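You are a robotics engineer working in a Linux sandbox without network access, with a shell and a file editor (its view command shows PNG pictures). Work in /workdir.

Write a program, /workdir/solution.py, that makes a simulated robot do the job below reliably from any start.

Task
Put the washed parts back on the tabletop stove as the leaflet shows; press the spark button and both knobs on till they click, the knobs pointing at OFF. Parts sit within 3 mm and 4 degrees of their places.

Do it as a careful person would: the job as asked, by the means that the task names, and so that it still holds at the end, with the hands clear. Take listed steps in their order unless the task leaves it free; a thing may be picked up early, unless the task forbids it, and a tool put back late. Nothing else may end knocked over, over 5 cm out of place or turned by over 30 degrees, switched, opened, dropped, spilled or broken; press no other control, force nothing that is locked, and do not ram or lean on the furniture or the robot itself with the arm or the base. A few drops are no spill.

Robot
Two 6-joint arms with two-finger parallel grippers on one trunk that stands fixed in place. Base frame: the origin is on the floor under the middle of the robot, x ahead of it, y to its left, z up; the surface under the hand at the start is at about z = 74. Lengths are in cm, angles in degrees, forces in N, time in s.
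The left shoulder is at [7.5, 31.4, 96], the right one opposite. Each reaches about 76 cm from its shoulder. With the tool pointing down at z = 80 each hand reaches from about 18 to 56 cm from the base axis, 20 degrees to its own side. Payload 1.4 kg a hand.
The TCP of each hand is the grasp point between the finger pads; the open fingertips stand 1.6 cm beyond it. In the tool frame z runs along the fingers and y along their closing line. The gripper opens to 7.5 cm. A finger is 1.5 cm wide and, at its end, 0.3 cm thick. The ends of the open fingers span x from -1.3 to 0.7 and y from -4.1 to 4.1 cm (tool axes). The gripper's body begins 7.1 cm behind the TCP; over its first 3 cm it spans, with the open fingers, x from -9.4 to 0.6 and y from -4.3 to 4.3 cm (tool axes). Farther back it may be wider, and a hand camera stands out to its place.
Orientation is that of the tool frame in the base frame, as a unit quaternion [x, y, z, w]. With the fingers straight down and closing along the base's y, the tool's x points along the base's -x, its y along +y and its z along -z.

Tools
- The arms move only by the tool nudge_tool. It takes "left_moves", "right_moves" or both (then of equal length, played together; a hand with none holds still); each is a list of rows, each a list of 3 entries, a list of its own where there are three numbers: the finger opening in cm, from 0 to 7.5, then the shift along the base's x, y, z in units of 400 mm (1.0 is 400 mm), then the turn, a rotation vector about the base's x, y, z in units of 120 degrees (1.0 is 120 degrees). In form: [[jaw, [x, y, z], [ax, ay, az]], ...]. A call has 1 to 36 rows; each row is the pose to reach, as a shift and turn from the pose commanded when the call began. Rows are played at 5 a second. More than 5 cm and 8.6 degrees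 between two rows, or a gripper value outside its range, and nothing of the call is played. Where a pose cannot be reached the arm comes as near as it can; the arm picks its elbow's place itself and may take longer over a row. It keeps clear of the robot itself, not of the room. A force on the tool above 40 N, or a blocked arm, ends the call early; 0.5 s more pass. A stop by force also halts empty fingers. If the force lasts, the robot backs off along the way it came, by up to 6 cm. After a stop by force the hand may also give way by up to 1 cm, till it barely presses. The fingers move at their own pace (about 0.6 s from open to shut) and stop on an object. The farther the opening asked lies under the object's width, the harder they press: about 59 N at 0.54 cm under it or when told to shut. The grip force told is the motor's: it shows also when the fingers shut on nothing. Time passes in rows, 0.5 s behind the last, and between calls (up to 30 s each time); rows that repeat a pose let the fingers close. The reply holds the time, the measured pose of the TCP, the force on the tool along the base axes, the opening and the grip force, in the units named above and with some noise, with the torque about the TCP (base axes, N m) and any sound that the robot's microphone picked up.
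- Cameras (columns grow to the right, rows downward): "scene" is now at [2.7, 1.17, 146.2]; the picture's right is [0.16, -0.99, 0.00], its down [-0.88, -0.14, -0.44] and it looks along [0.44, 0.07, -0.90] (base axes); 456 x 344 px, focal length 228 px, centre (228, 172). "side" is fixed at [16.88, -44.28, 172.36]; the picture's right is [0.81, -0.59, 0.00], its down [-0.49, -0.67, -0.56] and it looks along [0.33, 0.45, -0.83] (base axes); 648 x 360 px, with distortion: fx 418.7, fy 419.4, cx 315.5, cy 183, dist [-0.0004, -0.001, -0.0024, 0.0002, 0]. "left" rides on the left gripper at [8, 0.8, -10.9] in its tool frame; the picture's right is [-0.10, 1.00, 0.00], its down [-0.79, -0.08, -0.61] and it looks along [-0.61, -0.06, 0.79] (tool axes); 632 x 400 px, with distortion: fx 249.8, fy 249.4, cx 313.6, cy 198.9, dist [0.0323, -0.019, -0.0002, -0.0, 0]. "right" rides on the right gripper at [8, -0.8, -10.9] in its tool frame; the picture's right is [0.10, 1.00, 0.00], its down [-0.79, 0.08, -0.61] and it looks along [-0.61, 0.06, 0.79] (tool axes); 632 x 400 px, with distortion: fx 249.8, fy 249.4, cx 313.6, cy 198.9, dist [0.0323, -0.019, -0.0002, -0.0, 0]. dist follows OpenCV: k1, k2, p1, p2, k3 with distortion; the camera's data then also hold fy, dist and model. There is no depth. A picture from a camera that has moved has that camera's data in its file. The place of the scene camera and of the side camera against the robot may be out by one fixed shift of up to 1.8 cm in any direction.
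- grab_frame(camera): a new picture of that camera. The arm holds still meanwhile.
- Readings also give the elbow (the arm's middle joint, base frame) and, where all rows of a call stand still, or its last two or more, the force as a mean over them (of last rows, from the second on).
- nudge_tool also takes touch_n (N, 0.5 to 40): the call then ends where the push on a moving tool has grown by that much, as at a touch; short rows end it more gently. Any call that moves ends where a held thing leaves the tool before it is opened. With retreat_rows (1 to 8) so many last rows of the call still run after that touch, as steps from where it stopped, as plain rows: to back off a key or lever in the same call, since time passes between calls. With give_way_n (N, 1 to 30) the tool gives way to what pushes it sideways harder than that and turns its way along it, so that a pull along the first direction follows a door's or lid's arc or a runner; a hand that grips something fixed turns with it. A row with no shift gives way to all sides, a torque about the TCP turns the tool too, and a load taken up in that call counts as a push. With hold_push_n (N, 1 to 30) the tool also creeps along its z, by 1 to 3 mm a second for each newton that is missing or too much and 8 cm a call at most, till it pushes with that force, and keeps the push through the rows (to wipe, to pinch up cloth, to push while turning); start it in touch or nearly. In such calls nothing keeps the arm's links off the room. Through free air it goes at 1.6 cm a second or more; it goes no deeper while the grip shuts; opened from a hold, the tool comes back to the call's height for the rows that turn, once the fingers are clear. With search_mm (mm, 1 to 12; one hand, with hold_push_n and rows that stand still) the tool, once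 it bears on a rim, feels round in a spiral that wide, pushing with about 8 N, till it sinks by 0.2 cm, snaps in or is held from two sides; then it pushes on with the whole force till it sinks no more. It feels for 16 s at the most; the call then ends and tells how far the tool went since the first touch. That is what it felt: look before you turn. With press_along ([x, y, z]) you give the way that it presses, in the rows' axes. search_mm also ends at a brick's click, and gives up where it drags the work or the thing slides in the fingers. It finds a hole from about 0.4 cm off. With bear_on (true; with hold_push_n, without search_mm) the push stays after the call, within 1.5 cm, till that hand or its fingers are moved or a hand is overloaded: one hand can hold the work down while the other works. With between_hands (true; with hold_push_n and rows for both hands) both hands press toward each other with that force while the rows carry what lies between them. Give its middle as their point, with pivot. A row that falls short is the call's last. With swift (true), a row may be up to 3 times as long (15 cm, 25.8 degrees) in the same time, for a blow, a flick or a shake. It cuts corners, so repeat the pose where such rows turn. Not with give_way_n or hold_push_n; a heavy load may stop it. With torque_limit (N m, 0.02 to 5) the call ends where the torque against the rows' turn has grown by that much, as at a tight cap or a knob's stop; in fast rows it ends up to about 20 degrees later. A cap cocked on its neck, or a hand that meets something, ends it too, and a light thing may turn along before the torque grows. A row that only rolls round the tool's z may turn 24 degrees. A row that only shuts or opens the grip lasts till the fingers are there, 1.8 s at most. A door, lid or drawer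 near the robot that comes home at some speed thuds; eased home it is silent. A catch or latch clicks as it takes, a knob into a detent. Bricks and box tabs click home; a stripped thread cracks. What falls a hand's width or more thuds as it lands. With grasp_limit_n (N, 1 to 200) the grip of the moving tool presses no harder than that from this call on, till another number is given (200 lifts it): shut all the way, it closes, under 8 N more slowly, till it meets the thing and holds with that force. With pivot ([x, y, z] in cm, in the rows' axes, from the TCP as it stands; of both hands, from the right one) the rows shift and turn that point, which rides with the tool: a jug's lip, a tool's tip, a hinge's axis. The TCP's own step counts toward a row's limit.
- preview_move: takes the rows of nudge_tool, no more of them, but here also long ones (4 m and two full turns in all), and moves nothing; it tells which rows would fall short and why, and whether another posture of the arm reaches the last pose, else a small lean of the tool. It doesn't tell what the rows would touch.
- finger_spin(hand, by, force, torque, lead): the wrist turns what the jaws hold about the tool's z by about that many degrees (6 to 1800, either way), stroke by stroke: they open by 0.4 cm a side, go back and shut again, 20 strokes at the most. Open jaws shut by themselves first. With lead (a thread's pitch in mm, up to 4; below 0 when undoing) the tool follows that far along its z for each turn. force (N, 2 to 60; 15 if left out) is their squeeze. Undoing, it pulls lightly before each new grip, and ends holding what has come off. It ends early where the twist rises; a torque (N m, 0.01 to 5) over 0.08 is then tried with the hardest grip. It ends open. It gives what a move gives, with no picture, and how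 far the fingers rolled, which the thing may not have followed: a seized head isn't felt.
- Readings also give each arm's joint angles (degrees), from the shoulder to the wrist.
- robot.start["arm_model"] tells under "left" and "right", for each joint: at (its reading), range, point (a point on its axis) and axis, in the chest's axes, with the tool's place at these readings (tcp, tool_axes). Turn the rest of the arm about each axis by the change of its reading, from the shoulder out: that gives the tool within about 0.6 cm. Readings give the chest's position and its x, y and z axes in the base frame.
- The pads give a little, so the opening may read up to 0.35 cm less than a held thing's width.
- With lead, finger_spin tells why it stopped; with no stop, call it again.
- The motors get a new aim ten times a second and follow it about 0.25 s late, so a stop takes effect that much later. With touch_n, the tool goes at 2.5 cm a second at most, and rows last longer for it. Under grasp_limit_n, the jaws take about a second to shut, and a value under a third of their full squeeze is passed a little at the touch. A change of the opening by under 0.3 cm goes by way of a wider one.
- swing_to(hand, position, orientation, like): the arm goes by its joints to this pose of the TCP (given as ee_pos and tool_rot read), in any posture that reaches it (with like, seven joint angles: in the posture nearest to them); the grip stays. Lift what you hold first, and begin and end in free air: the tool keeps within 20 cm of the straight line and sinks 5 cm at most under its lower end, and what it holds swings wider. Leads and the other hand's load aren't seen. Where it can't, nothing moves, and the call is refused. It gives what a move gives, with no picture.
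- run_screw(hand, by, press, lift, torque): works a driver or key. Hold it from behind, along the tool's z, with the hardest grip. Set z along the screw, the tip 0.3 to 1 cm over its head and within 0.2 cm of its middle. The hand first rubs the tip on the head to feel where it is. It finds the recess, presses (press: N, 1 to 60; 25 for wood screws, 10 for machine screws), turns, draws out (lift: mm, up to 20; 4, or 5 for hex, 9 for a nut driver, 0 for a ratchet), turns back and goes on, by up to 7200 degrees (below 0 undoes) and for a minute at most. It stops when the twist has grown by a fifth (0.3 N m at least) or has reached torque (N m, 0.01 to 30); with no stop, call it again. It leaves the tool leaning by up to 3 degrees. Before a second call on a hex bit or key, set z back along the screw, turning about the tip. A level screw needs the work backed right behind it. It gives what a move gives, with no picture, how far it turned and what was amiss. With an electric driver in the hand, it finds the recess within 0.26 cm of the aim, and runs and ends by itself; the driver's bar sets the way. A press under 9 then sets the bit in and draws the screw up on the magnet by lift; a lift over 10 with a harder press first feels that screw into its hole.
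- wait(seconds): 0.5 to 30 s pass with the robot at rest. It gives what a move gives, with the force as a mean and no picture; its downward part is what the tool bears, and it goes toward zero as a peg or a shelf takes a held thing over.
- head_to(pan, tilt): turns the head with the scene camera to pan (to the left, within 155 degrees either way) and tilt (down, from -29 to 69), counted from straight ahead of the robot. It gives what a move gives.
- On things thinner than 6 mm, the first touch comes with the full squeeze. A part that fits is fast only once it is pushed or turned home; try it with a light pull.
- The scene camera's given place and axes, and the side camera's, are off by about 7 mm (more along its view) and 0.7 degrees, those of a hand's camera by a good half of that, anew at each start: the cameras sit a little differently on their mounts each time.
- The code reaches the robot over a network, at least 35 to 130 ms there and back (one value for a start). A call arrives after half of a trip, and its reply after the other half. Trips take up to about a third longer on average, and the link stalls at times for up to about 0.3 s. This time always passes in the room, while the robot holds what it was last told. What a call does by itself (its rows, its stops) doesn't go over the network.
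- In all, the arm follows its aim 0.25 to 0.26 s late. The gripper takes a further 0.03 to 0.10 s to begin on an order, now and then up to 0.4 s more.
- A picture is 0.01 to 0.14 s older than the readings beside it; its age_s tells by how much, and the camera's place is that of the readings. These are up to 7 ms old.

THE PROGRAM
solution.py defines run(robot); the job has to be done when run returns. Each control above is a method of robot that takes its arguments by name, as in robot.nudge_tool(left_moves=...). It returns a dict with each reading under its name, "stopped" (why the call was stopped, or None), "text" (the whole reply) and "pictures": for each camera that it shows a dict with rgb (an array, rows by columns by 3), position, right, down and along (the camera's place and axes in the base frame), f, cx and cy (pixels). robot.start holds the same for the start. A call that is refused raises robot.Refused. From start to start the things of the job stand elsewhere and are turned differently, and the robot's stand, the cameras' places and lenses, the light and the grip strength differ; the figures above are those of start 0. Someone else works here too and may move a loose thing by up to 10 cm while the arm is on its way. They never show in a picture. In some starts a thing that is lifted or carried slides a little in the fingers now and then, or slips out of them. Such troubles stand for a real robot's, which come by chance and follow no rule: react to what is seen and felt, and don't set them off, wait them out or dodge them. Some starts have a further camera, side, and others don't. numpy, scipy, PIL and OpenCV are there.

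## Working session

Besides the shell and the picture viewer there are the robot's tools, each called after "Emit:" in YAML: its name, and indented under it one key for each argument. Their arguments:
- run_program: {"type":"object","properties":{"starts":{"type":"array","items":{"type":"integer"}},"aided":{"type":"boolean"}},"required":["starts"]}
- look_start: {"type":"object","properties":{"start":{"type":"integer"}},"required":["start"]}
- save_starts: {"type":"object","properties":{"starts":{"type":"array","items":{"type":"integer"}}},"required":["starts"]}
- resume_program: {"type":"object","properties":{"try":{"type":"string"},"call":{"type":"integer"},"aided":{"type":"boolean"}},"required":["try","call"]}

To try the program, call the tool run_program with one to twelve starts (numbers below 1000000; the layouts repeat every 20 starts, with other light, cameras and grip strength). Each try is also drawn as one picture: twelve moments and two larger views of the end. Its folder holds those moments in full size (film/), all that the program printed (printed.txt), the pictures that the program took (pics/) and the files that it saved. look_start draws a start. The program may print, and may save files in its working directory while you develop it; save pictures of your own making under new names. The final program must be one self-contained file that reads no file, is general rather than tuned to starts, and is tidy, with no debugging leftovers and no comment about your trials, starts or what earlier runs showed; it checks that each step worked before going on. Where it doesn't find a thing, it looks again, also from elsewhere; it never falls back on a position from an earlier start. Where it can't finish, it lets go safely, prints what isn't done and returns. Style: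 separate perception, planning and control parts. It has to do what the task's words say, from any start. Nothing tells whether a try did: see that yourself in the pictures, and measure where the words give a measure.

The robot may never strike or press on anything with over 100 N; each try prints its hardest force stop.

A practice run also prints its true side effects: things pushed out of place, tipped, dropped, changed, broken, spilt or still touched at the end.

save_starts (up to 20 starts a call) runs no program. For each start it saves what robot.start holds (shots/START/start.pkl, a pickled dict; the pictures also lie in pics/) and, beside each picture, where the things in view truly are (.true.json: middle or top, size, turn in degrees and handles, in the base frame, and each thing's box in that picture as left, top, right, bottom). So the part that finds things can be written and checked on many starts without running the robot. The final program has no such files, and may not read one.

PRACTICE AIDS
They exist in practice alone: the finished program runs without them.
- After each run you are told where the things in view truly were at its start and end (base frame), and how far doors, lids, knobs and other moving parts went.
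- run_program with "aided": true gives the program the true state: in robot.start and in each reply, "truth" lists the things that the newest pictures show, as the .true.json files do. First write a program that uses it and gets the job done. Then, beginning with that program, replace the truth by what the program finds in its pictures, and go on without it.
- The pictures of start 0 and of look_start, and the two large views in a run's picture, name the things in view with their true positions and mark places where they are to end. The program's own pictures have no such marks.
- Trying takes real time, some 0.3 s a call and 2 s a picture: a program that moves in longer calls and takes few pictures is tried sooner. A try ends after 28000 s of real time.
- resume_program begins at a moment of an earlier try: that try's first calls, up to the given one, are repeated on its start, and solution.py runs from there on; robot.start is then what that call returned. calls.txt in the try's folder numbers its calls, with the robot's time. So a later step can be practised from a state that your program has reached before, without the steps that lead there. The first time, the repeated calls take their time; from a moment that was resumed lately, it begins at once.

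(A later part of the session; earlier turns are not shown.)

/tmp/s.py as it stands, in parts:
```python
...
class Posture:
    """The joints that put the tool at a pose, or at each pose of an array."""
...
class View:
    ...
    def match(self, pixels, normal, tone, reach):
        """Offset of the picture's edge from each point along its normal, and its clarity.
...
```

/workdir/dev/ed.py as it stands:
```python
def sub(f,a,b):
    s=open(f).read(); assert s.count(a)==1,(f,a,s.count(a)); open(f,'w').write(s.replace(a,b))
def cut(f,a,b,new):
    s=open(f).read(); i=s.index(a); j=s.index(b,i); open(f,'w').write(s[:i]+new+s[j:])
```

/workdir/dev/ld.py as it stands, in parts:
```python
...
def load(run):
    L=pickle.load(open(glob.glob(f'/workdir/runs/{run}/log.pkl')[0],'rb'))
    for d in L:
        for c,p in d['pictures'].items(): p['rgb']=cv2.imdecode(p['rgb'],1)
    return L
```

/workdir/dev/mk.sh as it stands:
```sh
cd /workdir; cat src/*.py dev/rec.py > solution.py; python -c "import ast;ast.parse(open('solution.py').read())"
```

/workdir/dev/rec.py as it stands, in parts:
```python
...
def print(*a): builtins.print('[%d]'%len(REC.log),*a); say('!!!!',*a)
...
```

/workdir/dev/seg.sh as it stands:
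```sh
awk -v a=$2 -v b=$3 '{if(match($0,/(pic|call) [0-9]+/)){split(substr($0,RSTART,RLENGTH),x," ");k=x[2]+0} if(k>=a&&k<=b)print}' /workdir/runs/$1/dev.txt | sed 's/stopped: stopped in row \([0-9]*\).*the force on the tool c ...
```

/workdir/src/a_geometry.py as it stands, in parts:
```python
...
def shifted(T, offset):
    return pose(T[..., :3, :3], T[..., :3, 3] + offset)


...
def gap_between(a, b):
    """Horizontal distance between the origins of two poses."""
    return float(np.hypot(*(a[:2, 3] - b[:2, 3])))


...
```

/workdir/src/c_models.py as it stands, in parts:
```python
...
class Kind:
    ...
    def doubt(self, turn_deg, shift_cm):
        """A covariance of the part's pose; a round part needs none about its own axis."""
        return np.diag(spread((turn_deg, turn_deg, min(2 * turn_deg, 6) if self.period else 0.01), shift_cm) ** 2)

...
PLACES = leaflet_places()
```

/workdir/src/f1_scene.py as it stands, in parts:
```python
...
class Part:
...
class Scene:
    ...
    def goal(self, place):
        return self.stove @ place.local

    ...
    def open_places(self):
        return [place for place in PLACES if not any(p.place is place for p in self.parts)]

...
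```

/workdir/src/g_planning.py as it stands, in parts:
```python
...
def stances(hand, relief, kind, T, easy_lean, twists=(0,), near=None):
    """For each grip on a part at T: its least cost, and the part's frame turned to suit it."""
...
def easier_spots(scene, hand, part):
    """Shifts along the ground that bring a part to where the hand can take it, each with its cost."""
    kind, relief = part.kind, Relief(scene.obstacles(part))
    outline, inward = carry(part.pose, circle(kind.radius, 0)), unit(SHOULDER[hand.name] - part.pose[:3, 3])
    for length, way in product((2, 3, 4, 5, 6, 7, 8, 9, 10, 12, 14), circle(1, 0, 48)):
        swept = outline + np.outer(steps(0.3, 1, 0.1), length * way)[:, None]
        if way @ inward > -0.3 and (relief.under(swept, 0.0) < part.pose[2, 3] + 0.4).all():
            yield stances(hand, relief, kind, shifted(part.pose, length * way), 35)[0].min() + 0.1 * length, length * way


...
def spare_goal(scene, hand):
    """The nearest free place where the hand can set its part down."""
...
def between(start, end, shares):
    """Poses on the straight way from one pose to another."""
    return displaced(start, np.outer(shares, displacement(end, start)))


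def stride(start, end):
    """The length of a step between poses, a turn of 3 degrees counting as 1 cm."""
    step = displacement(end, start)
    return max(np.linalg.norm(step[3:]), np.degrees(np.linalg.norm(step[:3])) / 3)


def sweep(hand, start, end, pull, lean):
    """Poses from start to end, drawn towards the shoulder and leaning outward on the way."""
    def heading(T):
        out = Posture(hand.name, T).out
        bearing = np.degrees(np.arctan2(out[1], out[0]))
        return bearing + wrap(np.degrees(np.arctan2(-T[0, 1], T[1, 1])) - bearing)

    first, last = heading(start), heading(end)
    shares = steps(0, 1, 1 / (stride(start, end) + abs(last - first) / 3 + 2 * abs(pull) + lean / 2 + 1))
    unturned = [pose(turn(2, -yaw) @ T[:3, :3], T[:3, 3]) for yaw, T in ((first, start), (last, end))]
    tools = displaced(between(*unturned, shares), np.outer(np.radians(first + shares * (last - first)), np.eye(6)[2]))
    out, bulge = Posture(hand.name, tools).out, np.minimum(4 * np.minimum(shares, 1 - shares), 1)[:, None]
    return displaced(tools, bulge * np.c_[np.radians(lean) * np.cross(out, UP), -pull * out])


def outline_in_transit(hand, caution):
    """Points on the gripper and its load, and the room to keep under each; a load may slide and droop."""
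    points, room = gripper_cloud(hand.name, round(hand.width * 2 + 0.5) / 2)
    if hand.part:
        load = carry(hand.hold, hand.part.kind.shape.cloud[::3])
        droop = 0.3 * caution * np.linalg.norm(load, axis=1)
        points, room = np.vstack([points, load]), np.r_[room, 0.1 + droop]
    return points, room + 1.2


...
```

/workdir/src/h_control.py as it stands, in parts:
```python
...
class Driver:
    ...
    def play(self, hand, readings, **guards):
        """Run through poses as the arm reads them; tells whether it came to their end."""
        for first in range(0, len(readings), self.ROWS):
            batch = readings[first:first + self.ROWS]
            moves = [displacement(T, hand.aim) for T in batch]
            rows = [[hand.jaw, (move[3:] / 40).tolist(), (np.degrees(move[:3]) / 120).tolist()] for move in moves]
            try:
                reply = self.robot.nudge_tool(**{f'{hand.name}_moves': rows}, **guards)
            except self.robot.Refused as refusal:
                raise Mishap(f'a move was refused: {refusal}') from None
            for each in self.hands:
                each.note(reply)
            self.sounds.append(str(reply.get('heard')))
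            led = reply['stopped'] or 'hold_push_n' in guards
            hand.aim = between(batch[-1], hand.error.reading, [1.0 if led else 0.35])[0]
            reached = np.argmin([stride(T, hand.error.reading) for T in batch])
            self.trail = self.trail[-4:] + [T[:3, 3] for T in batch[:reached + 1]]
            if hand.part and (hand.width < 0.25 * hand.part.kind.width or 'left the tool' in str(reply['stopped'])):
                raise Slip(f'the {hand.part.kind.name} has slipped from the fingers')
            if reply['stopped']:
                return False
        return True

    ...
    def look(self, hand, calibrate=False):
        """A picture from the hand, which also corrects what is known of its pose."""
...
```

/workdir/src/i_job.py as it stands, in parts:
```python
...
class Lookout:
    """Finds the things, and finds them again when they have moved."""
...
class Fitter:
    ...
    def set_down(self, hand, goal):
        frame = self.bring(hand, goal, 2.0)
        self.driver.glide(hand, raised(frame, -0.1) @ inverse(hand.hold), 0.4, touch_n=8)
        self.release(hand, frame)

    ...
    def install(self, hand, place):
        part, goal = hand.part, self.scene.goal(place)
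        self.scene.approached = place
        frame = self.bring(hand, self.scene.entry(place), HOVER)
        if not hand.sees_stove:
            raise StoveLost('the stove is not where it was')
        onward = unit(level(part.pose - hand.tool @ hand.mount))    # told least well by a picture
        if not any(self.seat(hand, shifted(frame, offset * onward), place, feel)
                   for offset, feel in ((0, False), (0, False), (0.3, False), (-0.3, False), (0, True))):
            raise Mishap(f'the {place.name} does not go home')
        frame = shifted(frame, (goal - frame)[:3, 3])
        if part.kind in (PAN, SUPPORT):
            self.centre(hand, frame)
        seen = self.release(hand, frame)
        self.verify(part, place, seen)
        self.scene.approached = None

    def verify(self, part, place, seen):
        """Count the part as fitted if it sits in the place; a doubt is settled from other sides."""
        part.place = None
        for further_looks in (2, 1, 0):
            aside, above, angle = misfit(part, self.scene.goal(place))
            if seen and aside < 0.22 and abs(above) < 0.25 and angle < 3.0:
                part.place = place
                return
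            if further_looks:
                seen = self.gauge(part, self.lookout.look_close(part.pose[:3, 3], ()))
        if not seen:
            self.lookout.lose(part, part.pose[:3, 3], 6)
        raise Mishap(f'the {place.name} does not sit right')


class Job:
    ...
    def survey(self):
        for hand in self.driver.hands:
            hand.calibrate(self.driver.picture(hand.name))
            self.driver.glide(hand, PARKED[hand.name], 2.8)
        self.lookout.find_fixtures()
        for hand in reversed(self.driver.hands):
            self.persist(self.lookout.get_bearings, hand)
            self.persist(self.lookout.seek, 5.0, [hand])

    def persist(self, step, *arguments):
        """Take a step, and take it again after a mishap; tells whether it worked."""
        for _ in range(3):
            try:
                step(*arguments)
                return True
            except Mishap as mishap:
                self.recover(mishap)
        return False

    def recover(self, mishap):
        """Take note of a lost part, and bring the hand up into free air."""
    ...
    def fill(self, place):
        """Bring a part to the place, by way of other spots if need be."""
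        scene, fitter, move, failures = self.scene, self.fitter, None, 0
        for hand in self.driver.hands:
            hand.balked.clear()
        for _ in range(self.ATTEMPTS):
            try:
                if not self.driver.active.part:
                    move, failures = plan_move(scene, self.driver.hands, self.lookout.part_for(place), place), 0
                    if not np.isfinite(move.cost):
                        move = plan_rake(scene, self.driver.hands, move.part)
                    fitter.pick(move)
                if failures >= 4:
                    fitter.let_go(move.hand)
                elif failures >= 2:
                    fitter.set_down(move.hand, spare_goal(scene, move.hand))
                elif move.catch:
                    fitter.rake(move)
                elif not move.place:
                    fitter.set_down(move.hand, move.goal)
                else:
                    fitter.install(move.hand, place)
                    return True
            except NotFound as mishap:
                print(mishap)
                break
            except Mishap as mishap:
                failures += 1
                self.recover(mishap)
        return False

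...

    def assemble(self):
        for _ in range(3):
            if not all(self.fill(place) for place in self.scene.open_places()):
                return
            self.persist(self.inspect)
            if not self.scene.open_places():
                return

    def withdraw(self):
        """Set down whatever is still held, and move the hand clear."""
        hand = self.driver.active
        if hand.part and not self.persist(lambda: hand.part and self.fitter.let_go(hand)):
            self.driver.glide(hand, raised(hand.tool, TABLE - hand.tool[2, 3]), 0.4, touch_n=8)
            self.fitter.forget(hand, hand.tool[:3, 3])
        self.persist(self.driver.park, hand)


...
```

View /workdir/v/a.png

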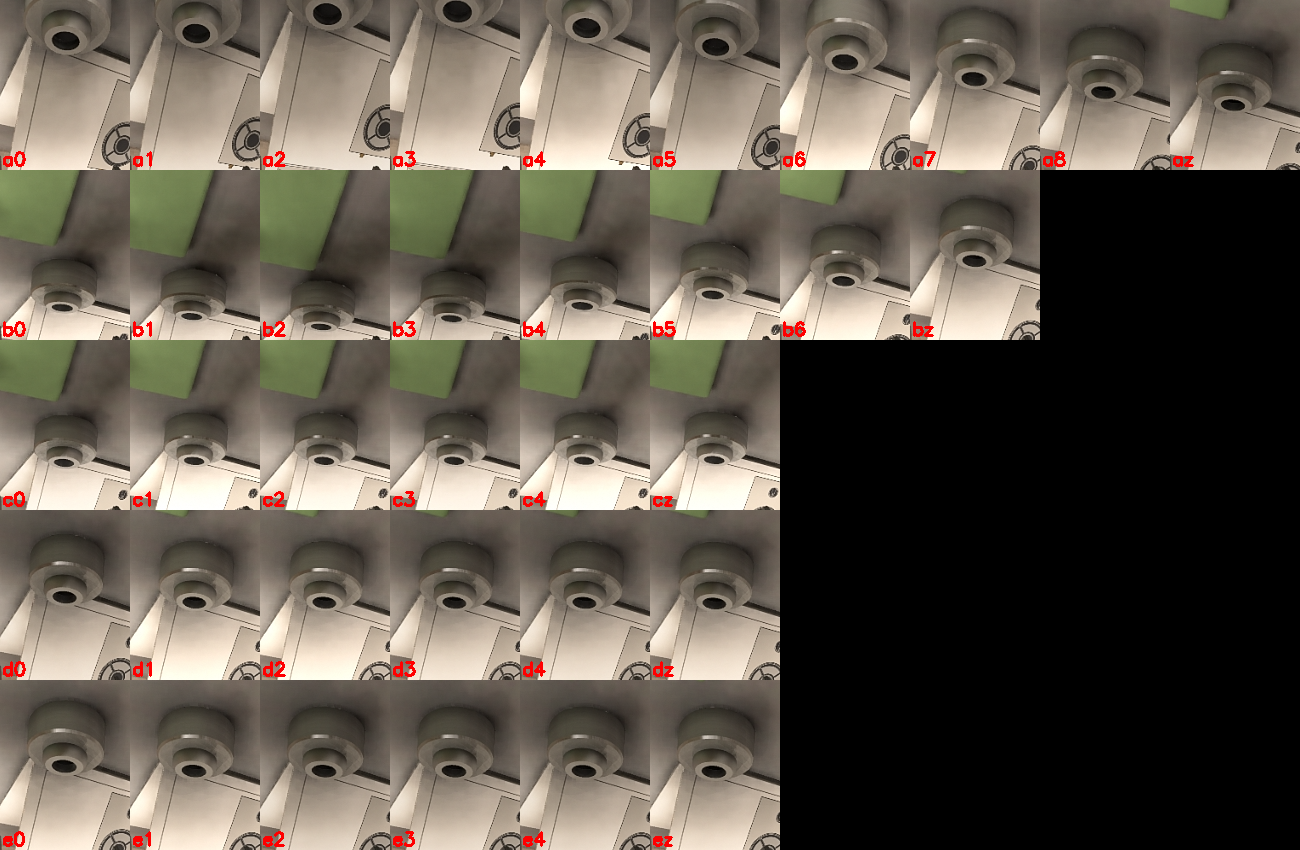

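```bash
cd /workdir && cat > dev/el.py <<'E'
import pickle,glob,re,sys,os
out=[]
for f in sorted(glob.glob('runs/0[12]*/log.pkl')):
    run=f.split('/')[1]
    if int(run[:3])<int(sys.argv[1]): continue
    try: L=pickle.load(open(f,'rb'))
    except Exception as e: continue
    txt=open(f.replace('log.pkl','dev.txt')).read().split('\n')
    line={}
    for i,l in enumerate(txt):
        m=re.match(r'\s+pic (\d+) ',l)
        if m: line[int(m.group(1))]=l.strip()[4:]+' || '+(txt[i+1].strip()[:70]+(' NOT' if 'NOT THERE' in txt[i+1] else '') if 'trk' in txt[i+1] else '')
    prev={'left':99,'right':99}; last=None
    for k,d in enumerate(L):
        if d['tag']=='nudge_tool':
            h='left' if 'left_moves' in d['kw'] else 'right'; j=d[h+'_joint angles'][3]
            last=(h,prev[h],j,len(d['kw'][h+'_moves']),'touch_n' in d['kw']); prev[h]=j
        elif k in line and last:
            h,a,b,n,t=last
            if min(a,b)<36 and abs(a-b)>4: print(run,'%.0f>%.0f n%d'%(a,b,n),'T' if t else '',line[k])
E
python dev/el.py 14 | cut -c1-190 | sort -t' ' -k2 | awk '{split($2,a,">"); print a[2], $0}' | sort -n | cut -d' ' -f2- | head -90
```

```text
018_start70 43>19 n8  182 t449 r loc 0.24/713 [ 0.0  0.0  0.0 | 0.00  0.00  0.00] DISAGREE || 
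021_start110 54>20 n6  217 t502 r loc 0.36/64 [ 0.0  0.0  0.0 | 0.00  0.00  0.00] no stove || trk rner head 0.30,0.32/382 [ 0.0  0.0  0.0 | 0.00  0.00  0.00] at 71. NOT
018_start110 40>21 n8  185 t540 r loc 0.76/904 [ 0.1 -0.1 -0.1 | 0.15  0.04  0.41] || 
021_start110 51>21 n16  201 t421 r loc 0.17/56 [ 0.0  0.0  0.0 | 0.00  0.00  0.00] no stove || trk rner head 0.29,0.32/397 [ 0.0  0.0  0.0 | 0.00  0.00  0.00] at 71. NOT
021_start110 52>22 n5  196 t405 r loc 0.13/64 [ 0.0  0.0  0.0 | 0.00  0.00  0.00] no stove || trk rner head 0.29,0.30/383 [ 0.0  0.0  0.0 | 0.00  0.00  0.00] at 71. NOT
021_start50 56>22 n5  184 t379 r loc 0.38/48 [ 0.0  0.0  0.0 | 0.00  0.00  0.00] no stove || trk rner head 0.30,0.32/391 [ 0.0  0.0  0.0 | 0.00  0.00  0.00] at 71. NOT
018_start50 41>23 n8  200 t539 r loc 0.86/703 [ 0.0  0.0 -0.1 |-0.09  0.07  0.03] || 
018_start110 82>24 n9  146 t311 r loc 0.18/225 [ 0.0  0.0  0.0 | 0.00  0.00  0.00] no stove || 
018_start70 39>24 n8  147 t276 r loc 0.73/741 [ 0.1  0.2 -0.0 |-0.21 -0.11 -0.04] || 
018_start90 43>24 n7  225 t724 r loc 0.80/773 [ 0.0 -0.0 -0.0 |-0.05  0.09  0.02] || 
018_start50 42>25 n8  167 t406 r loc 0.87/699 [ 0.0  0.1 -0.1 |-0.11  0.10 -0.11] || 
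018_start50 42>25 n8  271 t868 r loc 0.87/720 [ 0.0  0.0 -0.0 |-0.06  0.07 -0.06] || 
021_start110 52>25 n6  209 t462 r loc 0.23/64 [ 0.0  0.0  0.0 | 0.00  0.00  0.00] no stove || trk rner head 0.29,0.33/370 [ 0.0  0.0  0.0 | 0.00  0.00  0.00] at 71. NOT
017_start50 41>26 n8  272 t918 r loc 0.87/714 [ 0.0 -0.0 -0.0 |-0.08  0.04 -0.00] || 
017_start90 85>26 n9  168 t463 r loc 0.14/646 [ 0.0  0.0  0.0 | 0.00  0.00  0.00] DISAGREE || 
018_start50 81>26 n9  138 t280 r loc 0.28/685 [ 0.0  0.0  0.0 | 0.00  0.00  0.00] DISAGREE || 
021_start50 37>26 n3  191 t398 r loc 0.49/16 [ 0.0  0.0  0.0 | 0.00  0.00  0.00] no stove || trk rner head 0.83,0.83/399 [ 0.0  0.1 -0.0 | 0.08 -0.03  0.12] at 71.
017_start70 41>27 n8  166 t490 r loc 0.90/666 [ 0.2 -0.0 -0.1 |-0.11  0.14  0.03] || 
017_start90 49>27 n5  274 t942 r loc 0.27/889 [ 0.0  0.0  0.0 | 0.00  0.00  0.00] DISAGREE || 
018_start50 42>27 n8  228 t668 r loc 0.86/708 [-0.0  0.0 -0.1 |-0.04  0.06  0.00] || 
018_start90 41>27 n7  179 t481 r loc 0.75/727 [-0.0  0.1 -0.2 |-0.09  0.13  0.07] || 
017_start50 42>28 n8  166 t417 r loc 0.86/789 [ 0.0  0.2 -0.1 |-0.16  0.08 -0.04] || 
017_start50 42>28 n8  196 t546 r loc 0.89/791 [ 0.0  0.1 -0.1 |-0.08  0.12 -0.00] || 
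017_start70 42>28 n8  196 t660 r loc 0.85/795 [-0.0  0.0 -0.1 |-0.05  0.04 -0.01] || 
017_start90 50>28 n8  289 t998 r loc 0.77/866 [ 0.0  0.0 -0.0 | 0.01 -0.00 -0.01] || 
018_start110 35>28 n8  166 t435 r loc 0.79/1000 [-0.0 -0.0 -0.2 |-0.16  0.10  0.11] || 
018_start70 23>28 n2  242 t726 r loc 0.74/667 [ 0.1  0.0 -0.1 |-0.00  0.04  0.19] || 
017_start50 39>29 n8  212 t610 r loc 0.86/723 [ 0.0  0.0 -0.1 |-0.07  0.09 -0.03] || 
017_start70 42>29 n7  180 t577 r loc 0.83/791 [-0.0 -0.1 -0.0 |-0.05  0.09  0.03] || 
017_start70 47>29 n8  137 t319 r loc 0.85/300 [ 0.1  0.0 -0.0 |-0.18  0.08 -0.14] || 
021_start70 56>29 n5  200 t417 r loc 0.25/32 [ 0.0  0.0  0.0 | 0.00  0.00  0.00] no stove || trk rner head 0.39,0.37/457 [ 0.0  0.0  0.0 | 0.00  0.00  0.00] at 72. NOT
016_start50 84>30 n9  140 t360 r loc 0.85/685 [-0.0 -0.2 -0.1 | 0.15  0.09  0.19] || trk rner head 0.00,0.00/0 [ 0.0  0.0  0.0 | 0.00  0.00  0.00] at 68.91 NOT
017_start50 42>30 n8  180 t482 r loc 0.83/723 [ 0.0  0.1 -0.1 |-0.05  0.05 -0.07] || 
018_start70 35>30 n8  166 t371 r loc 0.74/742 [-0.0  0.0 -0.2 |-0.09  0.07  0.07] || 
016_start50 41>31 n8  163 t576 r loc 0.82/781 [-0.1 -0.0 -0.0 |-0.17  0.14 -0.11] || trk rner head 0.00,0.00/0 [ 0.0  0.0  0.0 | 0.00  0.00  0.00] at 68.88 NOT
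017_start70 42>31 n7  151 t407 r loc 0.85/795 [ 0.1  0.0 -0.1 |-0.04  0.12  0.04] || 
017_start90 50>31 n8  305 t1058 r loc 0.80/864 [ 0.0 -0.1 -0.0 |-0.03  0.04 -0.09] || 
021_start90 58>31 n5  187 t342 r loc 0.43/48 [ 0.0  0.0  0.0 | 0.00  0.00  0.00] no stove || trk rner head 0.67,0.64/470 [-0.4  1.0 -0.0 |-0.66 -0.35 -1.02] at 71.
016_start43 48>32 n5  239 t487 r loc 0.74/2643 [-0.2 -0.0  0.0 |-0.05 -0.00 -0.07] || trk urner cap 0.94,0.94/197 [ 0.0 -0.5 -0.0 |-0.04  0.07  0.05] at 49.
017_start90 48>32 n8  239 t761 r loc 0.73/923 [ 0.0  0.0 -0.1 | 0.03  0.03  0.05] || 
018_start90 42>32 n7  242 t819 r loc 0.76/923 [-0.0 -0.1 -0.0 | 0.02  0.09  0.00] || 
016_start43 57>33 n11  230 t472 r loc 0.77/2601 [-0.1  0.0  0.0 |-0.00  0.04 -0.03] || trk urner cap 0.99,0.99/164 [-0.0 -0.1  0.0 | 0.00 -0.00  0.00] at 49.
017_start90 47>33 n7  261 t885 r loc 0.74/852 [ 0.1  0.0 -0.1 | 0.01  0.04 -0.03] || 
017_start90 49>34 n5  324 t1136 r loc 0.80/1118 [-0.0 -0.1 -0.1 |-0.05  0.07 -0.12] || 
021_start69 50>34 n5  188 t320 l loc 0.76/1609 [-0.0  0.0  0.1 | 0.01  0.09  0.04] || trk lame ring 0.85,0.85/289 [ 0.4  0.4  0.0 | 0.08  0.00  0.04] at 48.
017_start52 51>35 n5  304 t570 r loc 0.76/3397 [ 0.0 -0.0 -0.0 | 0.02 -0.05  0.06] || trk n support 0.93,0.93/1202 [-0.1 -0.0  0.1 | 0.02 -0.30  0.01] at 53
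017_start50 84>36 n9  150 t353 r loc 0.86/675 [ 0.1  0.2 -0.1 |-0.03  0.26 -0.10] || 
017_start56 50>36 n5  186 t387 l loc 0.80/1784 [ 0.1  0.0  0.1 | 0.07  0.06  0.02] || trk lame ring 0.82,0.83/281 [ 0.6  0.7 -0.0 | 0.04  0.03  0.02] at 54.
018_start63 59>36 n11  259 t412 r loc 0.78/2698 [ 0.0 -0.0  0.1 |-0.10  0.12  0.02] || trk urner cap 0.98,0.98/168 [-0.1 -0.0  0.0 | 0.00 -0.01  0.00] at 48.
021_start90 50>36 n3  195 t367 r loc 0.76/459 [ 0.2 -0.0 -0.0 | 0.07  0.03  0.05] || trk rner head 0.70,0.71/400 [-0.1  0.2 -0.0 |-0.03  0.04 -0.03] at 72.
016_start50 34>39 n2  187 t774 r loc 0.86/1891 [ 0.0 -0.0  0.0 |-0.01  0.00  0.02] || 
018_start110 32>39 n2  220 t734 r loc 0.84/2017 [-0.0  0.0  0.0 |-0.04 -0.03 -0.12] || 
018_start110 32>40 n1  163 t384 r loc 0.85/1988 [-0.0  0.0  0.1 |-0.04 -0.00 -0.12] || 
018_start110 32>40 n1  183 t515 r loc 0.84/2047 [ 0.0 -0.0  0.0 | 0.02 -0.00  0.00] || 
021_start110 21>40 n11  220 t508 r loc 0.82/1450 [ 0.1 -0.0 -0.1 | 0.02 -0.04 -0.02] || 
016_start40 23>41 n3  152 t485 r loc 0.00/0 [ 0.0  0.0  0.0 | 0.00  0.00  0.00] no stove || 
016_start50 33>41 n2  155 t481 r loc 0.87/1880 [ 0.0 -0.0  0.0 |-0.02 -0.03 -0.04] || 
016_start50 33>41 n2  161 t547 r loc 0.87/1866 [ 0.0 -0.0 -0.0 | 0.02 -0.02  0.01] || 
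016_start50 34>41 n2  152 t448 r loc 0.86/1881 [ 0.0 -0.0  0.0 |-0.01  0.03  0.04] || 
017_start50 31>41 n2  251 t798 r loc 0.86/1851 [-0.0 -0.0 -0.0 |-0.00 -0.06 -0.03] || 
017_start50 32>41 n2  287 t968 r loc 0.86/1811 [-0.0  0.0  0.1 |-0.03  0.05  0.00] || 
018_start90 30>41 n2  177 t452 r loc 0.82/1978 [ 0.0  0.0  0.1 |-0.03  0.07  0.01] || 
018_start90 31>41 n2  174 t422 r loc 0.83/1952 [-0.0  0.0  0.0 |-0.01  0.03 -0.03] || 
018_start90 32>41 n2  171 t394 r loc 0.82/1989 [ 0.0 -0.0  0.0 | 0.01  0.06  0.04] || 
016_start50 30>42 n2  190 t806 r loc 0.86/1822 [-0.0  0.1  0.0 |-0.04 -0.01 -0.01] || 
016_start50 31>42 n2  158 t514 r loc 0.87/1857 [ 0.0  0.0 -0.0 |-0.02  0.06  0.04] || 
016_start50 32>42 n2  184 t741 r loc 0.88/1819 [-0.1 -0.0 -0.1 |-0.02 -0.03 -0.05] || 
016_start50 33>42 n2  181 t708 r loc 0.86/1902 [ 0.1 -0.0 -0.0 | 0.01 -0.02  0.02] || 
017_start50 34>42 n2  227 t676 r loc 0.88/1812 [ 0.0 -0.0 -0.0 |-0.01 -0.01 -0.00] || 
018_start90 30>42 n2  168 t365 r loc 0.82/1949 [ 0.0  0.1 -0.0 |-0.01 -0.04 -0.08] || 
016_start50 34>43 n2  178 t675 r loc 0.87/1874 [ 0.0 -0.0 -0.0 |-0.02 -0.05 -0.02] || 
018_start90 33>43 n2  223 t692 r loc 0.83/1944 [-0.0  0.0  0.0 | 0.00  0.00 -0.05] || 
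021_start70 26>46 n15  203 t424 r loc 0.85/360 [-0.1  0.0  0.0 |-0.06  0.01  0.04] || 
016_start43 33>47 n5  232 t476 r loc 0.77/2460 [-0.0  0.0 -0.1 | 0.04 -0.07 -0.04] || trk urner cap 0.85,0.85/164 [ 0.1 -0.0 -0.0 | 0.01  0.01 -0.02] at 49.
018_start63 36>48 n5  261 t414 r loc 0.75/2422 [-0.1  0.1 -0.1 | 0.06 -0.09 -0.05] || trk urner cap 0.88,0.88/168 [ 0.1  0.0 -0.0 | 0.01  0.01 -0.01] at 48.
017_start50 34>50 n3  230 t700 r loc 0.83/2508 [-0.1  0.0  0.1 | 0.02  0.04 -0.04] || 
017_start50 31>51 n3  254 t824 r loc 0.82/2447 [-0.0  0.1  0.1 |-0.05  0.07 -0.06] || 
021_start110 18>51 n16  199 t412 r loc 0.76/419 [-0.0  0.0  0.0 | 0.00  0.02  0.03] || 
021_start110 18>53 n16  204 t428 r loc 0.75/426 [-0.0 -0.0 -0.0 | 0.02  0.01  0.02] || 
017_start56 26>56 n4  111 t258 r loc 0.98/16 [ 0.0  0.0  0.0 | 0.00  0.00  0.00] no stove || trk rner head 0.82,0.82/430 [-0.1  0.1 -0.0 |-0.04  0.24 -0.05] at 64.
017_start52 35>58 n3  306 t574 r loc 0.78/3017 [-0.0  0.0 -0.0 | 0.03  0.01 -0.02] || trk n support 0.90,0.90/1108 [ 0.0  0.1  0.0 | 0.01  0.00 -0.01] at 54
021_start90 19>67 n5  190 t347 r loc 0.23/1222 [ 0.0  0.0  0.0 | 0.00  0.00  0.00] DISAGREE || 
016_start50 25>69 n20  166 t585 r loc 0.92/1641 [-0.0  0.0  0.1 |-0.03  0.03  0.02] || 
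016_start50 28>69 n20  172 t629 r loc 0.91/1598 [-0.0 -0.0  0.1 |-0.03  0.03 -0.00] || 
016_start50 22>71 n20  143 t369 r loc 0.92/1657 [-0.1  0.1  0.1 |-0.05  0.04 -0.00] || 
021_start50 23>72 n17  187 t385 r loc 0.73/668 [ 0.0  0.0  0.0 | 0.00  0.00  0.00] DISAGREE || 
021_start69 34>72 n16  190 t325 l loc 0.78/1409 [-0.1 -0.1  0.2 | 0.17 -0.07 -0.11] || 
021_start110 24>77 n16  212 t468 r loc 0.67/737 [ 0.0  0.0  0.0 | 0.00  0.00  0.00] DISAGREE || 
017_start56 36>96 n17  188 t393 l loc 0.66/1297 [-0.1 -0.0  0.1 | 0.09  0.05  0.04] || trk urner cap 0.75,0.79/254 [-0.9 -1.4  0.0 |-0.22 -0.14  0.16] at 47.
```

```bash
cd /workdir && cp -r src dev/old/src_021 && python - <<'E'
exec(open('dev/ed.py').read())
f='src/h_control.py'
sub(f,'''        """Run through poses as the arm reads them; tells whether it came to their end."""
        for first''','''        """Run through poses as the arm reads them; tells whether it came to their end."""
        readings = paced(hand, readings)
        for first''')
sub(f,'''            led = reply['stopped'] or 'hold_push_n' in guards
            hand.aim = between(batch[-1], hand.error.reading, [1.0 if led else 0.35])[0]
''','''            led, lag = reply['stopped'] or 'hold_push_n' in guards, stride(batch[-1], hand.error.reading)
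            hand.aim = between(batch[-1], hand.error.reading, [1.0 if led else 0.35 / max(lag, 1)])[0]
''')
sub(f,'''            if reply['stopped']:
                return False''','''            if reply['stopped'] or lag > 3:
                return False''')
f='src/g_planning.py'
sub(f,'''def sweep(hand, start, end, pull, lean):''','''def paced(hand, readings):
    """Rows through these poses, with more of them where a step is long or the elbow is nearly straight.

    A nearly straight arm strays from its readings when the elbow turns fast.
    """
    poses = [hand.aim, *readings]
    elbow = np.minimum(Posture(hand.name, np.array(poses)).joints[:, 2], 35)
    counts = [int(max(stride(a, b) / 2.5, abs(change))) + 1 for a, b, change in zip(poses, readings, np.diff(elbow))]
    return np.concatenate([between(a, b, np.arange(1, n + 1) / n) for a, b, n in zip(poses, readings, counts)])


def sweep(hand, start, end, pull, lean):''')
sub(f,"    return points, room + 1.2\n","    return points, room + 1.2 + 0.8 * caution\n")
sub(f,'''            yield stances(hand, relief, kind, shifted(part.pose, length * way), 35)[0].min() + 0.1 * length, length * way
''','''            costs, _ = stances(hand, relief, kind, shifted(part.pose, length * way), 35)
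            yield costs.min() + 0.1 * length, length * way
''')
f='src/i_job.py'
sub(f,"PARKED[hand.name], 2.8)","PARKED[hand.name], 2.4)")
sub(f,'''        self.verify(part, place, seen)
        self.scene.approached = None
''','''        self.verify(part, place, seen)
''')
sub(f,'''        part.place = None
        for further''','''        part.place, self.scene.approached = None, place
        for further''')
sub(f,'''                part.place = place
                return''','''                part.place, self.scene.approached = place, None
                return''')
sub(f,'''        """Bring a part to the place, by way of other spots if need be."""''','''        """Bring a part to the place, by way of other spots if need be; tells whether the job can go on."""''')
sub(f,'''        for _ in range(self.ATTEMPTS):
            try:
''','''        for _ in range(self.ATTEMPTS):
            if scene.open_places()[:1] != [place]:
                break
            try:
''')
sub(f,'''                    fitter.set_down(move.hand, spare_goal(scene, move.hand))
                elif''','''                    fitter.set_down(move.hand, spare_goal(scene, move.hand))
                    self.inspect()
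                elif''')
sub(f,'''                    fitter.install(move.hand, place)
                    return True
''','''                    fitter.install(move.hand, place)
''')
sub(f,'''                self.recover(mishap)
        return False

    def inspect''','''                self.recover(mishap)
        return scene.open_places()[:1] != [place]

    def inspect''')
cut(f,"    def assemble(self):","    def withdraw(self):",'''    def assemble(self):
        """Fill the places in the leaflet's order, till none is open even after a last look."""
        for _ in range(2 * len(PLACES)):
            if not self.scene.open_places() or not self.fill(self.scene.open_places()[0]):
                break
            if not self.scene.open_places():
                self.persist(self.inspect)

''')
E
grep -n "class Place" -B2 -A14 src/c_models.py; sed -n '/def fill/,/def withdraw/p' src/i_job.py
```

```text
242-
243-@dataclass(eq=False)
244:class Place:
245-    """Where a part belongs on the stove."""
246-    name: str
247-    kind: Kind
248-    local: np.ndarray
249-    depth: float          # how far the part goes down over what receives it
250-    stop: float           # how far short of that it may stop while it is held
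251-    clicks: bool = False
252-
253-
254-def leaflet_places():
255-    """The places in the leaflet's order; the large burner is the left one."""
256-    sides = (('left', SIDE_Y), ('right', -SIDE_Y))
257-    layers = [((PAN, PAN), 0.0, 0, 0.81, 0.3), ((LARGE_HEAD, SMALL_HEAD), 0.81, 0, 1.26, 0.35),
258-              ((LARGE_RING, SMALL_RING), 2.34, 0, 0.7, 0.3), ((LARGE_CAP, SMALL_CAP), 3.08, 0, 0.6, 0.4),
    def fill(self, place):
        """Bring a part to the place, by way of other spots if need be; tells whether the job can go on."""
        scene, fitter, move, failures = self.scene, self.fitter, None, 0
        for hand in self.driver.hands:
            hand.balked.clear()
        for _ in range(self.ATTEMPTS):
            if scene.open_places()[:1] != [place]:
                break
            try:
                if not self.driver.active.part:
                    move, failures = plan_move(scene, self.driver.hands, self.lookout.part_for(place), place), 0
                    if not np.isfinite(move.cost):
                        move = plan_rake(scene, self.driver.hands, move.part)
                    fitter.pick(move)
                if failures >= 4:
                    fitter.let_go(move.hand)
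                elif failures >= 2:
                    fitter.set_down(move.hand, spare_goal(scene, move.hand))
                    self.inspect()
                elif move.catch:
                    fitter.rake(move)
                elif not move.place:
                    fitter.set_down(move.hand, move.goal)
                else:
                    fitter.install(move.hand, place)
            except NotFound as mishap:
                print(mishap)
                break
            except Mishap as mishap:
                failures += 1
                self.recover(mishap)
        return scene.open_places()[:1] != [place]

    def inspect(self):
        """Look the stove over; the place of a part that has been disturbed is open again."""
        scene = self.scene
        for side in (1, -1):
            view = self.lookout.look_close(carry(scene.stove, (-2, side * 5, 0)), ())
            for part in [p for p in scene.parts if p.place and not scene.covered(p.place)]:
                if part.place.local[1, 3] * side >= 0:
                    self.fitter.verify(part, part.place, self.fitter.gauge(part, view))

    def assemble(self):
        """Fill the places in the leaflet's order, till none is open even after a last look."""
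        for _ in range(2 * len(PLACES)):
            if not self.scene.open_places() or not self.fill(self.scene.open_places()[0]):
                break
            if not self.scene.open_places():
                self.persist(self.inspect)

    def withdraw(self):
```

```bash
cd /workdir && cat > dev/t_dist.py <<'E'

_ff=Lookout.find_fixtures
def _mark(scene,i):
    pl=PLACES[i]; scene.parts=[p for p in scene.parts if p.place or gap_between(p.pose,scene.goal(pl))>4]
    scene.parts.append(Part(pl.kind,scene.goal(pl),pl.kind.doubt(0.5,0.1),2.0,True,pl))
def ff(self):
    _ff(self); _mark(self.scene,0); _mark(self.scene,2)
Lookout.find_fixtures=ff
_sv=Job.survey
def sv(self):
    _sv(self); _mark(self.scene,1)
Job.survey=sv
_fill=Job.fill
def fill(self,place):
    return place in PLACES[:4] and _fill(self,place)
Job.fill=fill
E
cat src/*.py dev/rec.py dev/t_dist.py > solution.py; python -c "import solution"; tail -3 runs/021_start50/calls.txt
```

```text
334 649.2 s nudge_tool
335 650.8 s nudge_tool
336 653.5 s nudge_tool
```

Emit:
resume_program:
  try: "021_start50"
  call: 336
  aided: true

```text
start 50: the program ran to its end; ended at 1513 s after 511 calls; force stops 0; side effects: none; picture: runs/024_start50/film.png
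truly, at the start (base frame, cm): tabletop stove middle [50.7, 8.0, 78.3], turned -90.0 degrees; drip pan middle [61.9, 48.2, 75.3], turned -89.0 degrees; pan support middle [42.6, 48.0, 77.3], turned -89.0 degrees; large burner head middle [66.0, 33.5, 75.7], turned -89.0 degrees; large flame ring middle [52.2, -17.0, 75.2], turned -122.0 degrees; large burner cap middle [48.0, 33.3, 75.3], turned -89.0 degrees; drip pan middle [73.1, -30.2, 75.1], turned -151.0 degrees; pan support middle [41.4, -33.9, 77.3], turned -87.0 degrees; small burner head middle [68.5, -3.5, 75.1], turned -5.0 degrees; small flame ring middle [57.0, 33.4, 75.2], turned -89.0 degrees; small burner cap middle [43.3, -16.4, 75.3], turned -46.0 degrees; stove knob middle [39.0, 33.3, 76.0], turned -89.0 degrees; stove knob middle [33.7, -22.9, 76.0], turned -74.0 degrees; spark button middle [50.8, -25.8, 75.6], turned -87.0 degrees; teal draining board middle [52.4, 42.4, 74.3], turned -89.0 degrees; green draining board middle [50.9, -27.6, 74.3], turned -87.0 degrees
truly, at the end (base frame, cm): tabletop stove middle [50.6, 8.0, 78.3], turned -90.0 degrees; drip pan middle [54.1, 17.5, 81.3], turned -86.0 degrees; pan support middle [42.6, 48.0, 77.3], turned -89.0 degrees; large burner head middle [54.0, 17.5, 82.5], turned -91.0 degrees; large flame ring middle [52.2, -17.0, 75.2], turned -122.0 degrees; large burner cap middle [48.0, 33.3, 75.3], turned -89.0 degrees; drip pan middle [53.8, -1.6, 81.3], turned -169.0 degrees; pan support middle [60.8, -24.0, 77.3], turned -1.0 degrees; small burner head middle [53.9, -1.6, 82.5], turned 70.0 degrees; small flame ring middle [57.0, 33.4, 75.2], turned -89.0 degrees; small burner cap middle [43.3, -16.4, 75.3], turned -46.0 degrees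; stove knob middle [39.0, 33.3, 76.0], turned -89.0 degrees; stove knob middle [33.7, -22.9, 76.0], turned -74.0 degrees; spark button middle [50.8, -25.8, 75.6], turned -87.0 degrees; teal draining board middle [52.4, 42.4, 74.3], turned -89.0 degrees; green draining board middle [50.9, -27.6, 74.3], turned -87.0 degrees
[54] the right small burner head does not sit right; trying again
[85] the right small burner head does not sit right; trying again
[115] the right small burner head does not sit right; trying again
[147] the right small burner head does not sit right; trying again
[180] the right small burner head does not sit right; trying again
[207] the right small burner head does not sit right; trying again
[239] the right small burner head does not sit right; trying again
[273] the right small burner head does not sit right; trying again
[311] the right small burner head does not sit right; trying again
[344] the right small burner head does not sit right; trying again
[437] the right small burner head does not go home; trying again
[444] the small burner head cannot be put down as it is held; trying again
[465] the right drip pan does not sit right; trying again
[512] Not done: left large flame ring, right small flame ring, left large burner cap, right small burner cap, left pan support, right pan support, left stove knob, right stove knob, spark button.
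```

```bash
cd /workdir && sh dev/seg.sh 024_start50 34 56 | cut -c1-170; echo ...; sh dev/seg.sh 024_start50 436 512 | cut -c1-170
```

```text
pic 34 r 0.94/24 | rner head 0.93,0.93/430 [-0.2  0.0  0.0 | 0.03  0.05  0.02] at 35.43 -39.50 74.53 l0.4 y0.0 TRUE [35.6, -39.0] y79.0 t0 z74.6 
   call 35 right {'touch_n': 10} F [0.9, -0.3, 0.2] w 6.04 
pic 36 r 0.02/8 | rner head 0.96,0.96/389 [-0.0 -0.0  0.0 |-0.04 -0.03 -0.02] at 35.38 -39.52 74.51 l0.4 y0.0 TRUE [35.6, -39.0] y79.0 t0 z74.6 
   jaws 0.0 -> 4.13
pic 39 r 0.46/16 | rner head 0.96,0.96/350 [ 0.1  0.5 -0.0 | 0.03 -0.06  0.07] at 35.36 -39.61 76.95 l0.8 y-20.1 TRUE [35.5, -39.1] y80.0 t0 z77.0 
pic 41 r 0.62/2492 | rner head 0.93,0.93/349 [-0.0 -0.1 -0.0 | 0.02  0.01 -0.01] at 54.47 -2.46 86.93 l0.2 y28.5 TRUE [54.0, -2.0] y128.0 t0 z86.9 
pic 43 r 0.53/2512 DIS | rner head 0.88,0.88/350 [-0.0 -0.1  0.0 |-0.00 -0.00  0.00] at 54.12 -2.14 83.16 l0.3 y29.1 TRUE [53.7, -1.8] y129.0 t0 z83.1 
   call 45 right {'touch_n': 8} F [0.3, 0.2, 1.8] w 4.13 TOUCH 6 None
pic 46 r 0.49/2496 DIS | rner head 0.91,0.91/349 [-0.1  0.1 -0.0 |-0.00 -0.01 -0.00] at 54.37 -2.00 81.74 l0.3 y29.2 TRUE [53.9, -1.6] y129.0 t0 z81.7 
     misfit 0.06 0.33 0.3
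   jaws 6.1 -> 6.06
pic 49 r 0.57/2651 DIS | rner head 0.81,0.82/434 [-4.3 -3.8 -0.0 | 0.07  0.08  0.34] at 54.37 -1.94 81.75 l5.7 y29.1 TRUE [53.8, -1.5] y129.0 t7 z81.5 
     misfit 0.10 0.34 5.7
pic 51 r 0.57/2490 DIS | rner head 0.81,0.80/393 [-0.5 -0.4 -0.0 | 0.01  0.01 -0.03] at 54.39 -1.93 81.72 l6.4 y29.1 TRUE [53.8, -1.5] y129.0 t7 z81.5 
     misfit 0.12 0.31 6.4
pic 53 r 0.63/3032 | rner head 0.84,0.84/400 [-0.1 -0.3  0.0 |-0.05 -0.08 -0.04] at 54.34 -2.01 81.68 l6.6 y29.1 TRUE [53.8, -1.5] y129.0 t7 z81.5 
     misfit 0.03 0.27 6.6
!!!! the right small burner head does not sit right; trying again
== right small burner head right cost 3.0 lean 29 twist 30 from [54.3 -2.  81.7] direct
pic 56 r 0.61/2354 | rner head 0.77,0.78/435 [-0.3 -0.2 -0.0 | 0.02  0.11  0.00] at 54.36 -1.90 81.68 l7.0 y29.1 TRUE [53.8, -1.5] y129.0 t7 z81.5 
...
pic 436 r 0.64/1754 | rner head 0.87,0.87/343 [-0.1  0.1 -0.0 |-0.00  0.00 -0.00] at 53.49 -3.49 81.94 l2.7 y60.6 TRUE [52.1, -1.8] y67.0 t6 z82.4 
!!!! the right small burner head does not go home; trying again
   travel miss [-3.9  0.9 -1.7 |-1.26 -0.32 -0.42] slack 1.01
pic 439 r 0.55/2156 DIS | rner head 0.92,0.92/343 [-0.0 -0.0  0.0 | 0.00  0.01 -0.00] at 53.01 -2.75 86.19 l4.4 y77.3 TRUE [52.1, -1.7] y86.0 t7 z86.3 
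   travel miss [-2.0  2.1 -1.4 |-1.05 -0.58 -0.76] slack 3.92
pic 441 r 0.61/2694 | rner head 0.95,0.95/343 [ 0.0 -0.0 -0.0 |-0.01 -0.01  0.00] at 52.95 -2.62 86.11 l3.5 y26.9 TRUE [52.4, -2.1] y37.0 t3 z85.9 
   travel miss [-0.1  2.2  0.1 |-0.82 -0.34 -0.76] slack 4.15
pic 443 r 0.61/2628 | rner head 0.95,0.95/343 [-0.0 -0.0  0.0 |-0.01 -0.00  0.00] at 53.30 -2.49 85.94 l2.3 y29.0 TRUE [52.8, -2.0] y40.0 t2 z85.8 
!!!! the small burner head cannot be put down as it is held; trying again
pic 446 r 0.64/1239 | rner head 0.91,0.91/343 [-0.1  0.1 -0.0 |-0.01 -0.01  0.00] at 42.35 -7.20 82.62 l1.0 y58.6 TRUE [42.0, -6.9] y69.0 t1 z82.5 
   call 447 right {'touch_n': 8} F [-0.8, -1.4, 4.8] w 4.16 
   jaws 6.1 -> 6.04
pic 450 r 0.64/1669 | rner head 0.87,0.87/436 [ 0.1 -0.2  0.0 |-0.07 -0.20 -0.18] at 42.68 -7.02 80.57 l0.3 y59.0 TRUE [42.3, -6.8] y70.0 t0 z80.6 
pic 452 r 0.73/1973 | rner head 0.86,0.86/300 [-0.3  0.0 -0.0 | 0.03 -0.02  0.01] at 54.65 16.98 81.42 l0.3 y-0.9 TRUE [54.0, 17.5] y-91.0 t0 z81.4 
     misfit 0.04 0.01 0.3
pic 457 l 0.57/2148 DIS | drip pan 0.55,0.69/844 [-4.5 -3.1 -0.0 |-0.67  0.71 -0.19] at 53.63 -1.30 80.41 l5.4 y-0.9 TRUE [53.2, -0.4] y-167.0 t5 z80.4 
     misfit 0.98 -0.19 5.4
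pic 462 r 0.82/1589 | drip pan 0.60,0.82/1017 [ 0.0  0.0 -0.0 |-0.01  0.38  0.81] at 53.62 -0.92 81.21 l5.4 y-0.9 TRUE [53.2, -0.4] y-167.0 t5 z80.4 
     misfit 1.29 0.61 5.4
pic 464 r 0.87/1516 | drip pan 0.84,0.84/840 [ 0.0 -0.0  0.0 | 0.02 -0.02  0.01] at 53.63 -0.94 81.22 l5.4 y-0.9 TRUE [53.2, -0.4] y-167.0 t5 z80.4 
     misfit 1.27 0.62 5.4
!!!! the right drip pan does not sit right; trying again
== right drip pan right cost 1.4 lean 17 twist 80 from [53.6 -0.9 81.2] direct
pic 467 r 0.76/1468 | drip pan 0.91,0.91/1124 [ 0.1 -0.0  0.0 | 0.00 -0.03 -0.01] at 53.64 -0.97 81.21 l5.3 y-0.9 TRUE [53.2, -0.4] y-167.0 t5 z80.4 
pic 469 r 0.73/1333 | drip pan 0.91,0.91/1304 [-0.0  0.0 -0.0 | 0.01  0.00  0.01] at 53.64 -0.97 81.22 l5.4 y-0.9 TRUE [53.2, -0.4] y-167.0 t5 z80.4 
   call 470 right {'touch_n': 10} F [-0.8, -1.3, 1.1] w 2.08 
pic 471 r 0.70/1169 DIS | drip pan 0.85,0.85/1237 [ 0.0  0.0 -0.0 |-0.04  0.01 -0.02] at 53.60 -0.96 81.20 l5.3 y-0.9 TRUE [53.2, -0.4] y-167.0 t5 z80.4 
   jaws 0.0 -> 0.29
pic 476 r 0.93/936 | drip pan 0.90,0.90/1162 [ 0.9 -1.2  0.1 | 0.13  0.01  0.15] at 53.51 -1.38 83.15 l5.4 y79.1 TRUE [53.1, -0.9] y-169.0 t5 z82.3 
pic 478 r 0.97/743 | drip pan 0.85,0.85/1167 [ 0.0  0.0 -0.0 |-0.00  0.00 -0.00] at 54.27 -2.50 85.97 l0.4 y78.4 TRUE [53.9, -2.0] y-170.0 t1 z85.9 
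pic 480 r 0.92/915 | drip pan 0.86,0.86/1163 [-0.0  0.0 -0.0 |-0.00 -0.00  0.00] at 54.38 -2.38 82.08 l0.5 y78.7 TRUE [54.0, -1.9] y-169.0 t1 z82.0 
   call 485 right {'touch_n': 8} F [0.8, 1.6, 3.1] w 0.31 
pic 486 r 0.89/1083 | drip pan 0.77,0.77/981 [-0.1 -0.2 -0.0 | 0.01  0.01  0.01] at 54.23 -2.06 80.60 l0.4 y79.1 TRUE [53.8, -1.6] y-169.0 t0 z80.6 
     misfit 0.09 -0.00 0.4
   jaws 2.1 -> 2.13
pic 489 r 0.86/1437 | drip pan 0.84,0.85/944 [-0.3 -0.3  0.0 |-0.09 -0.00 -0.04] at 54.21 -2.02 80.56 l0.4 y79.1 TRUE [53.8, -1.6] y-169.0 t0 z80.6 
     misfit 0.09 -0.04 0.4
== right small burner head right cost 2.6 lean 30 twist -30 from [42.7 -7.  80.6] direct
pic 491 r 0.82/1611 | rner head 0.82,0.81/449 [ 0.1 -0.2  0.0 | 0.08  0.02 -0.08] at 42.76 -6.99 80.49 l0.5 y59.0 TRUE [42.3, -6.8] y70.0 t0 z80.6 
pic 493 r 0.86/1325 | rner head 0.90,0.90/435 [-0.0 -0.0 -0.0 |-0.00 -0.02  0.04] at 42.76 -7.02 80.53 l0.5 y59.0 TRUE [42.3, -6.8] y70.0 t0 z80.6 
   call 494 right {'touch_n': 10} F [-0.1, 0.4, 0.0] w 6.12 
pic 495 r 0.83/1174 | rner head 0.85,0.85/394 [-0.1  0.1 -0.0 |-0.04 -0.02  0.05] at 42.72 -7.04 80.58 l0.4 y59.0 TRUE [42.3, -6.8] y70.0 t0 z80.6 
   jaws 0.0 -> 4.15
pic 498 r 0.91/1056 | rner head 0.92,0.92/355 [-0.2 -0.2  0.0 | 0.06 -0.02  0.07] at 42.64 -7.11 82.83 l0.2 y28.9 TRUE [42.2, -6.8] y70.0 t0 z82.8 
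pic 500 r 0.83/2569 | rner head 0.94,0.94/355 [ 0.1  0.0 -0.0 | 0.01  0.00 -0.00] at 54.19 -2.12 86.85 l0.3 y28.6 TRUE [53.7, -1.7] y70.0 t1 z86.8 
pic 502 r 0.81/2567 | rner head 0.88,0.88/355 [ 0.0 -0.0  0.0 | 0.00  0.00 -0.00] at 54.21 -2.21 83.12 l0.2 y29.0 TRUE [53.8, -1.8] y70.0 t0 z83.1 
   call 505 right {'touch_n': 8} F [1.0, 0.4, 4.1] w 4.15 
pic 506 r 0.78/2540 | rner head 0.82,0.82/354 [-0.1  0.0 -0.0 | 0.01 -0.01 -0.00] at 54.36 -1.98 81.43 l0.5 y29.1 TRUE [53.9, -1.6] y70.0 t0 z81.4 
     misfit 0.06 0.02 0.5
   jaws 6.1 -> 6.08
pic 509 r 0.79/2727 | rner head 0.86,0.86/447 [ 0.0 -0.0 -0.0 | 0.03  0.02 -0.02] at 54.34 -1.99 81.39 l0.0 y29.1 TRUE [53.9, -1.6] y70.0 t0 z81.4 
     misfit 0.04 -0.02 0.0
!!!! Not done: left large flame ring, right small flame ring, left large burner cap, right small burner cap, left pan support, right pan support, left stove knob, right s
```

```bash
cd /workdir && python - <<'E'
exec(open('dev/ed.py').read())
f='src/i_job.py'
sub(f,'''        scene, fitter, move, failures = self.scene, self.fitter, None, 0
''','''        scene, fitter, move = self.scene, self.fitter, None
        failures, installs = 0, 0    # since the part was taken up, and since the stove was looked over
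''')
sub(f,'''                elif failures >= 2:
                    fitter.set_down(move.hand, spare_goal(scene, move.hand))
''','''                elif failures >= 2 or installs >= 2:
                    fitter.set_down(move.hand, spare_goal(scene, move.hand))
                    installs = 0
''')
sub(f,'''                else:
                    fitter.install(move.hand, place)
''','''                else:
                    installs += 1
                    fitter.install(move.hand, place)
''')
E
sh dev/mk.sh; python -c "import solution"; awk 'length>120' solution.py | head -3 | cut -c1-60
```

```text
        d['pictures']={c:{k:(cv2.imencode('.png',v)[1] if k=
            if g or rep['stopped'] or rep.get('heard'): say(
            t=time.time(); rep=getattr(s.r,name)(**kw); s.ad
```

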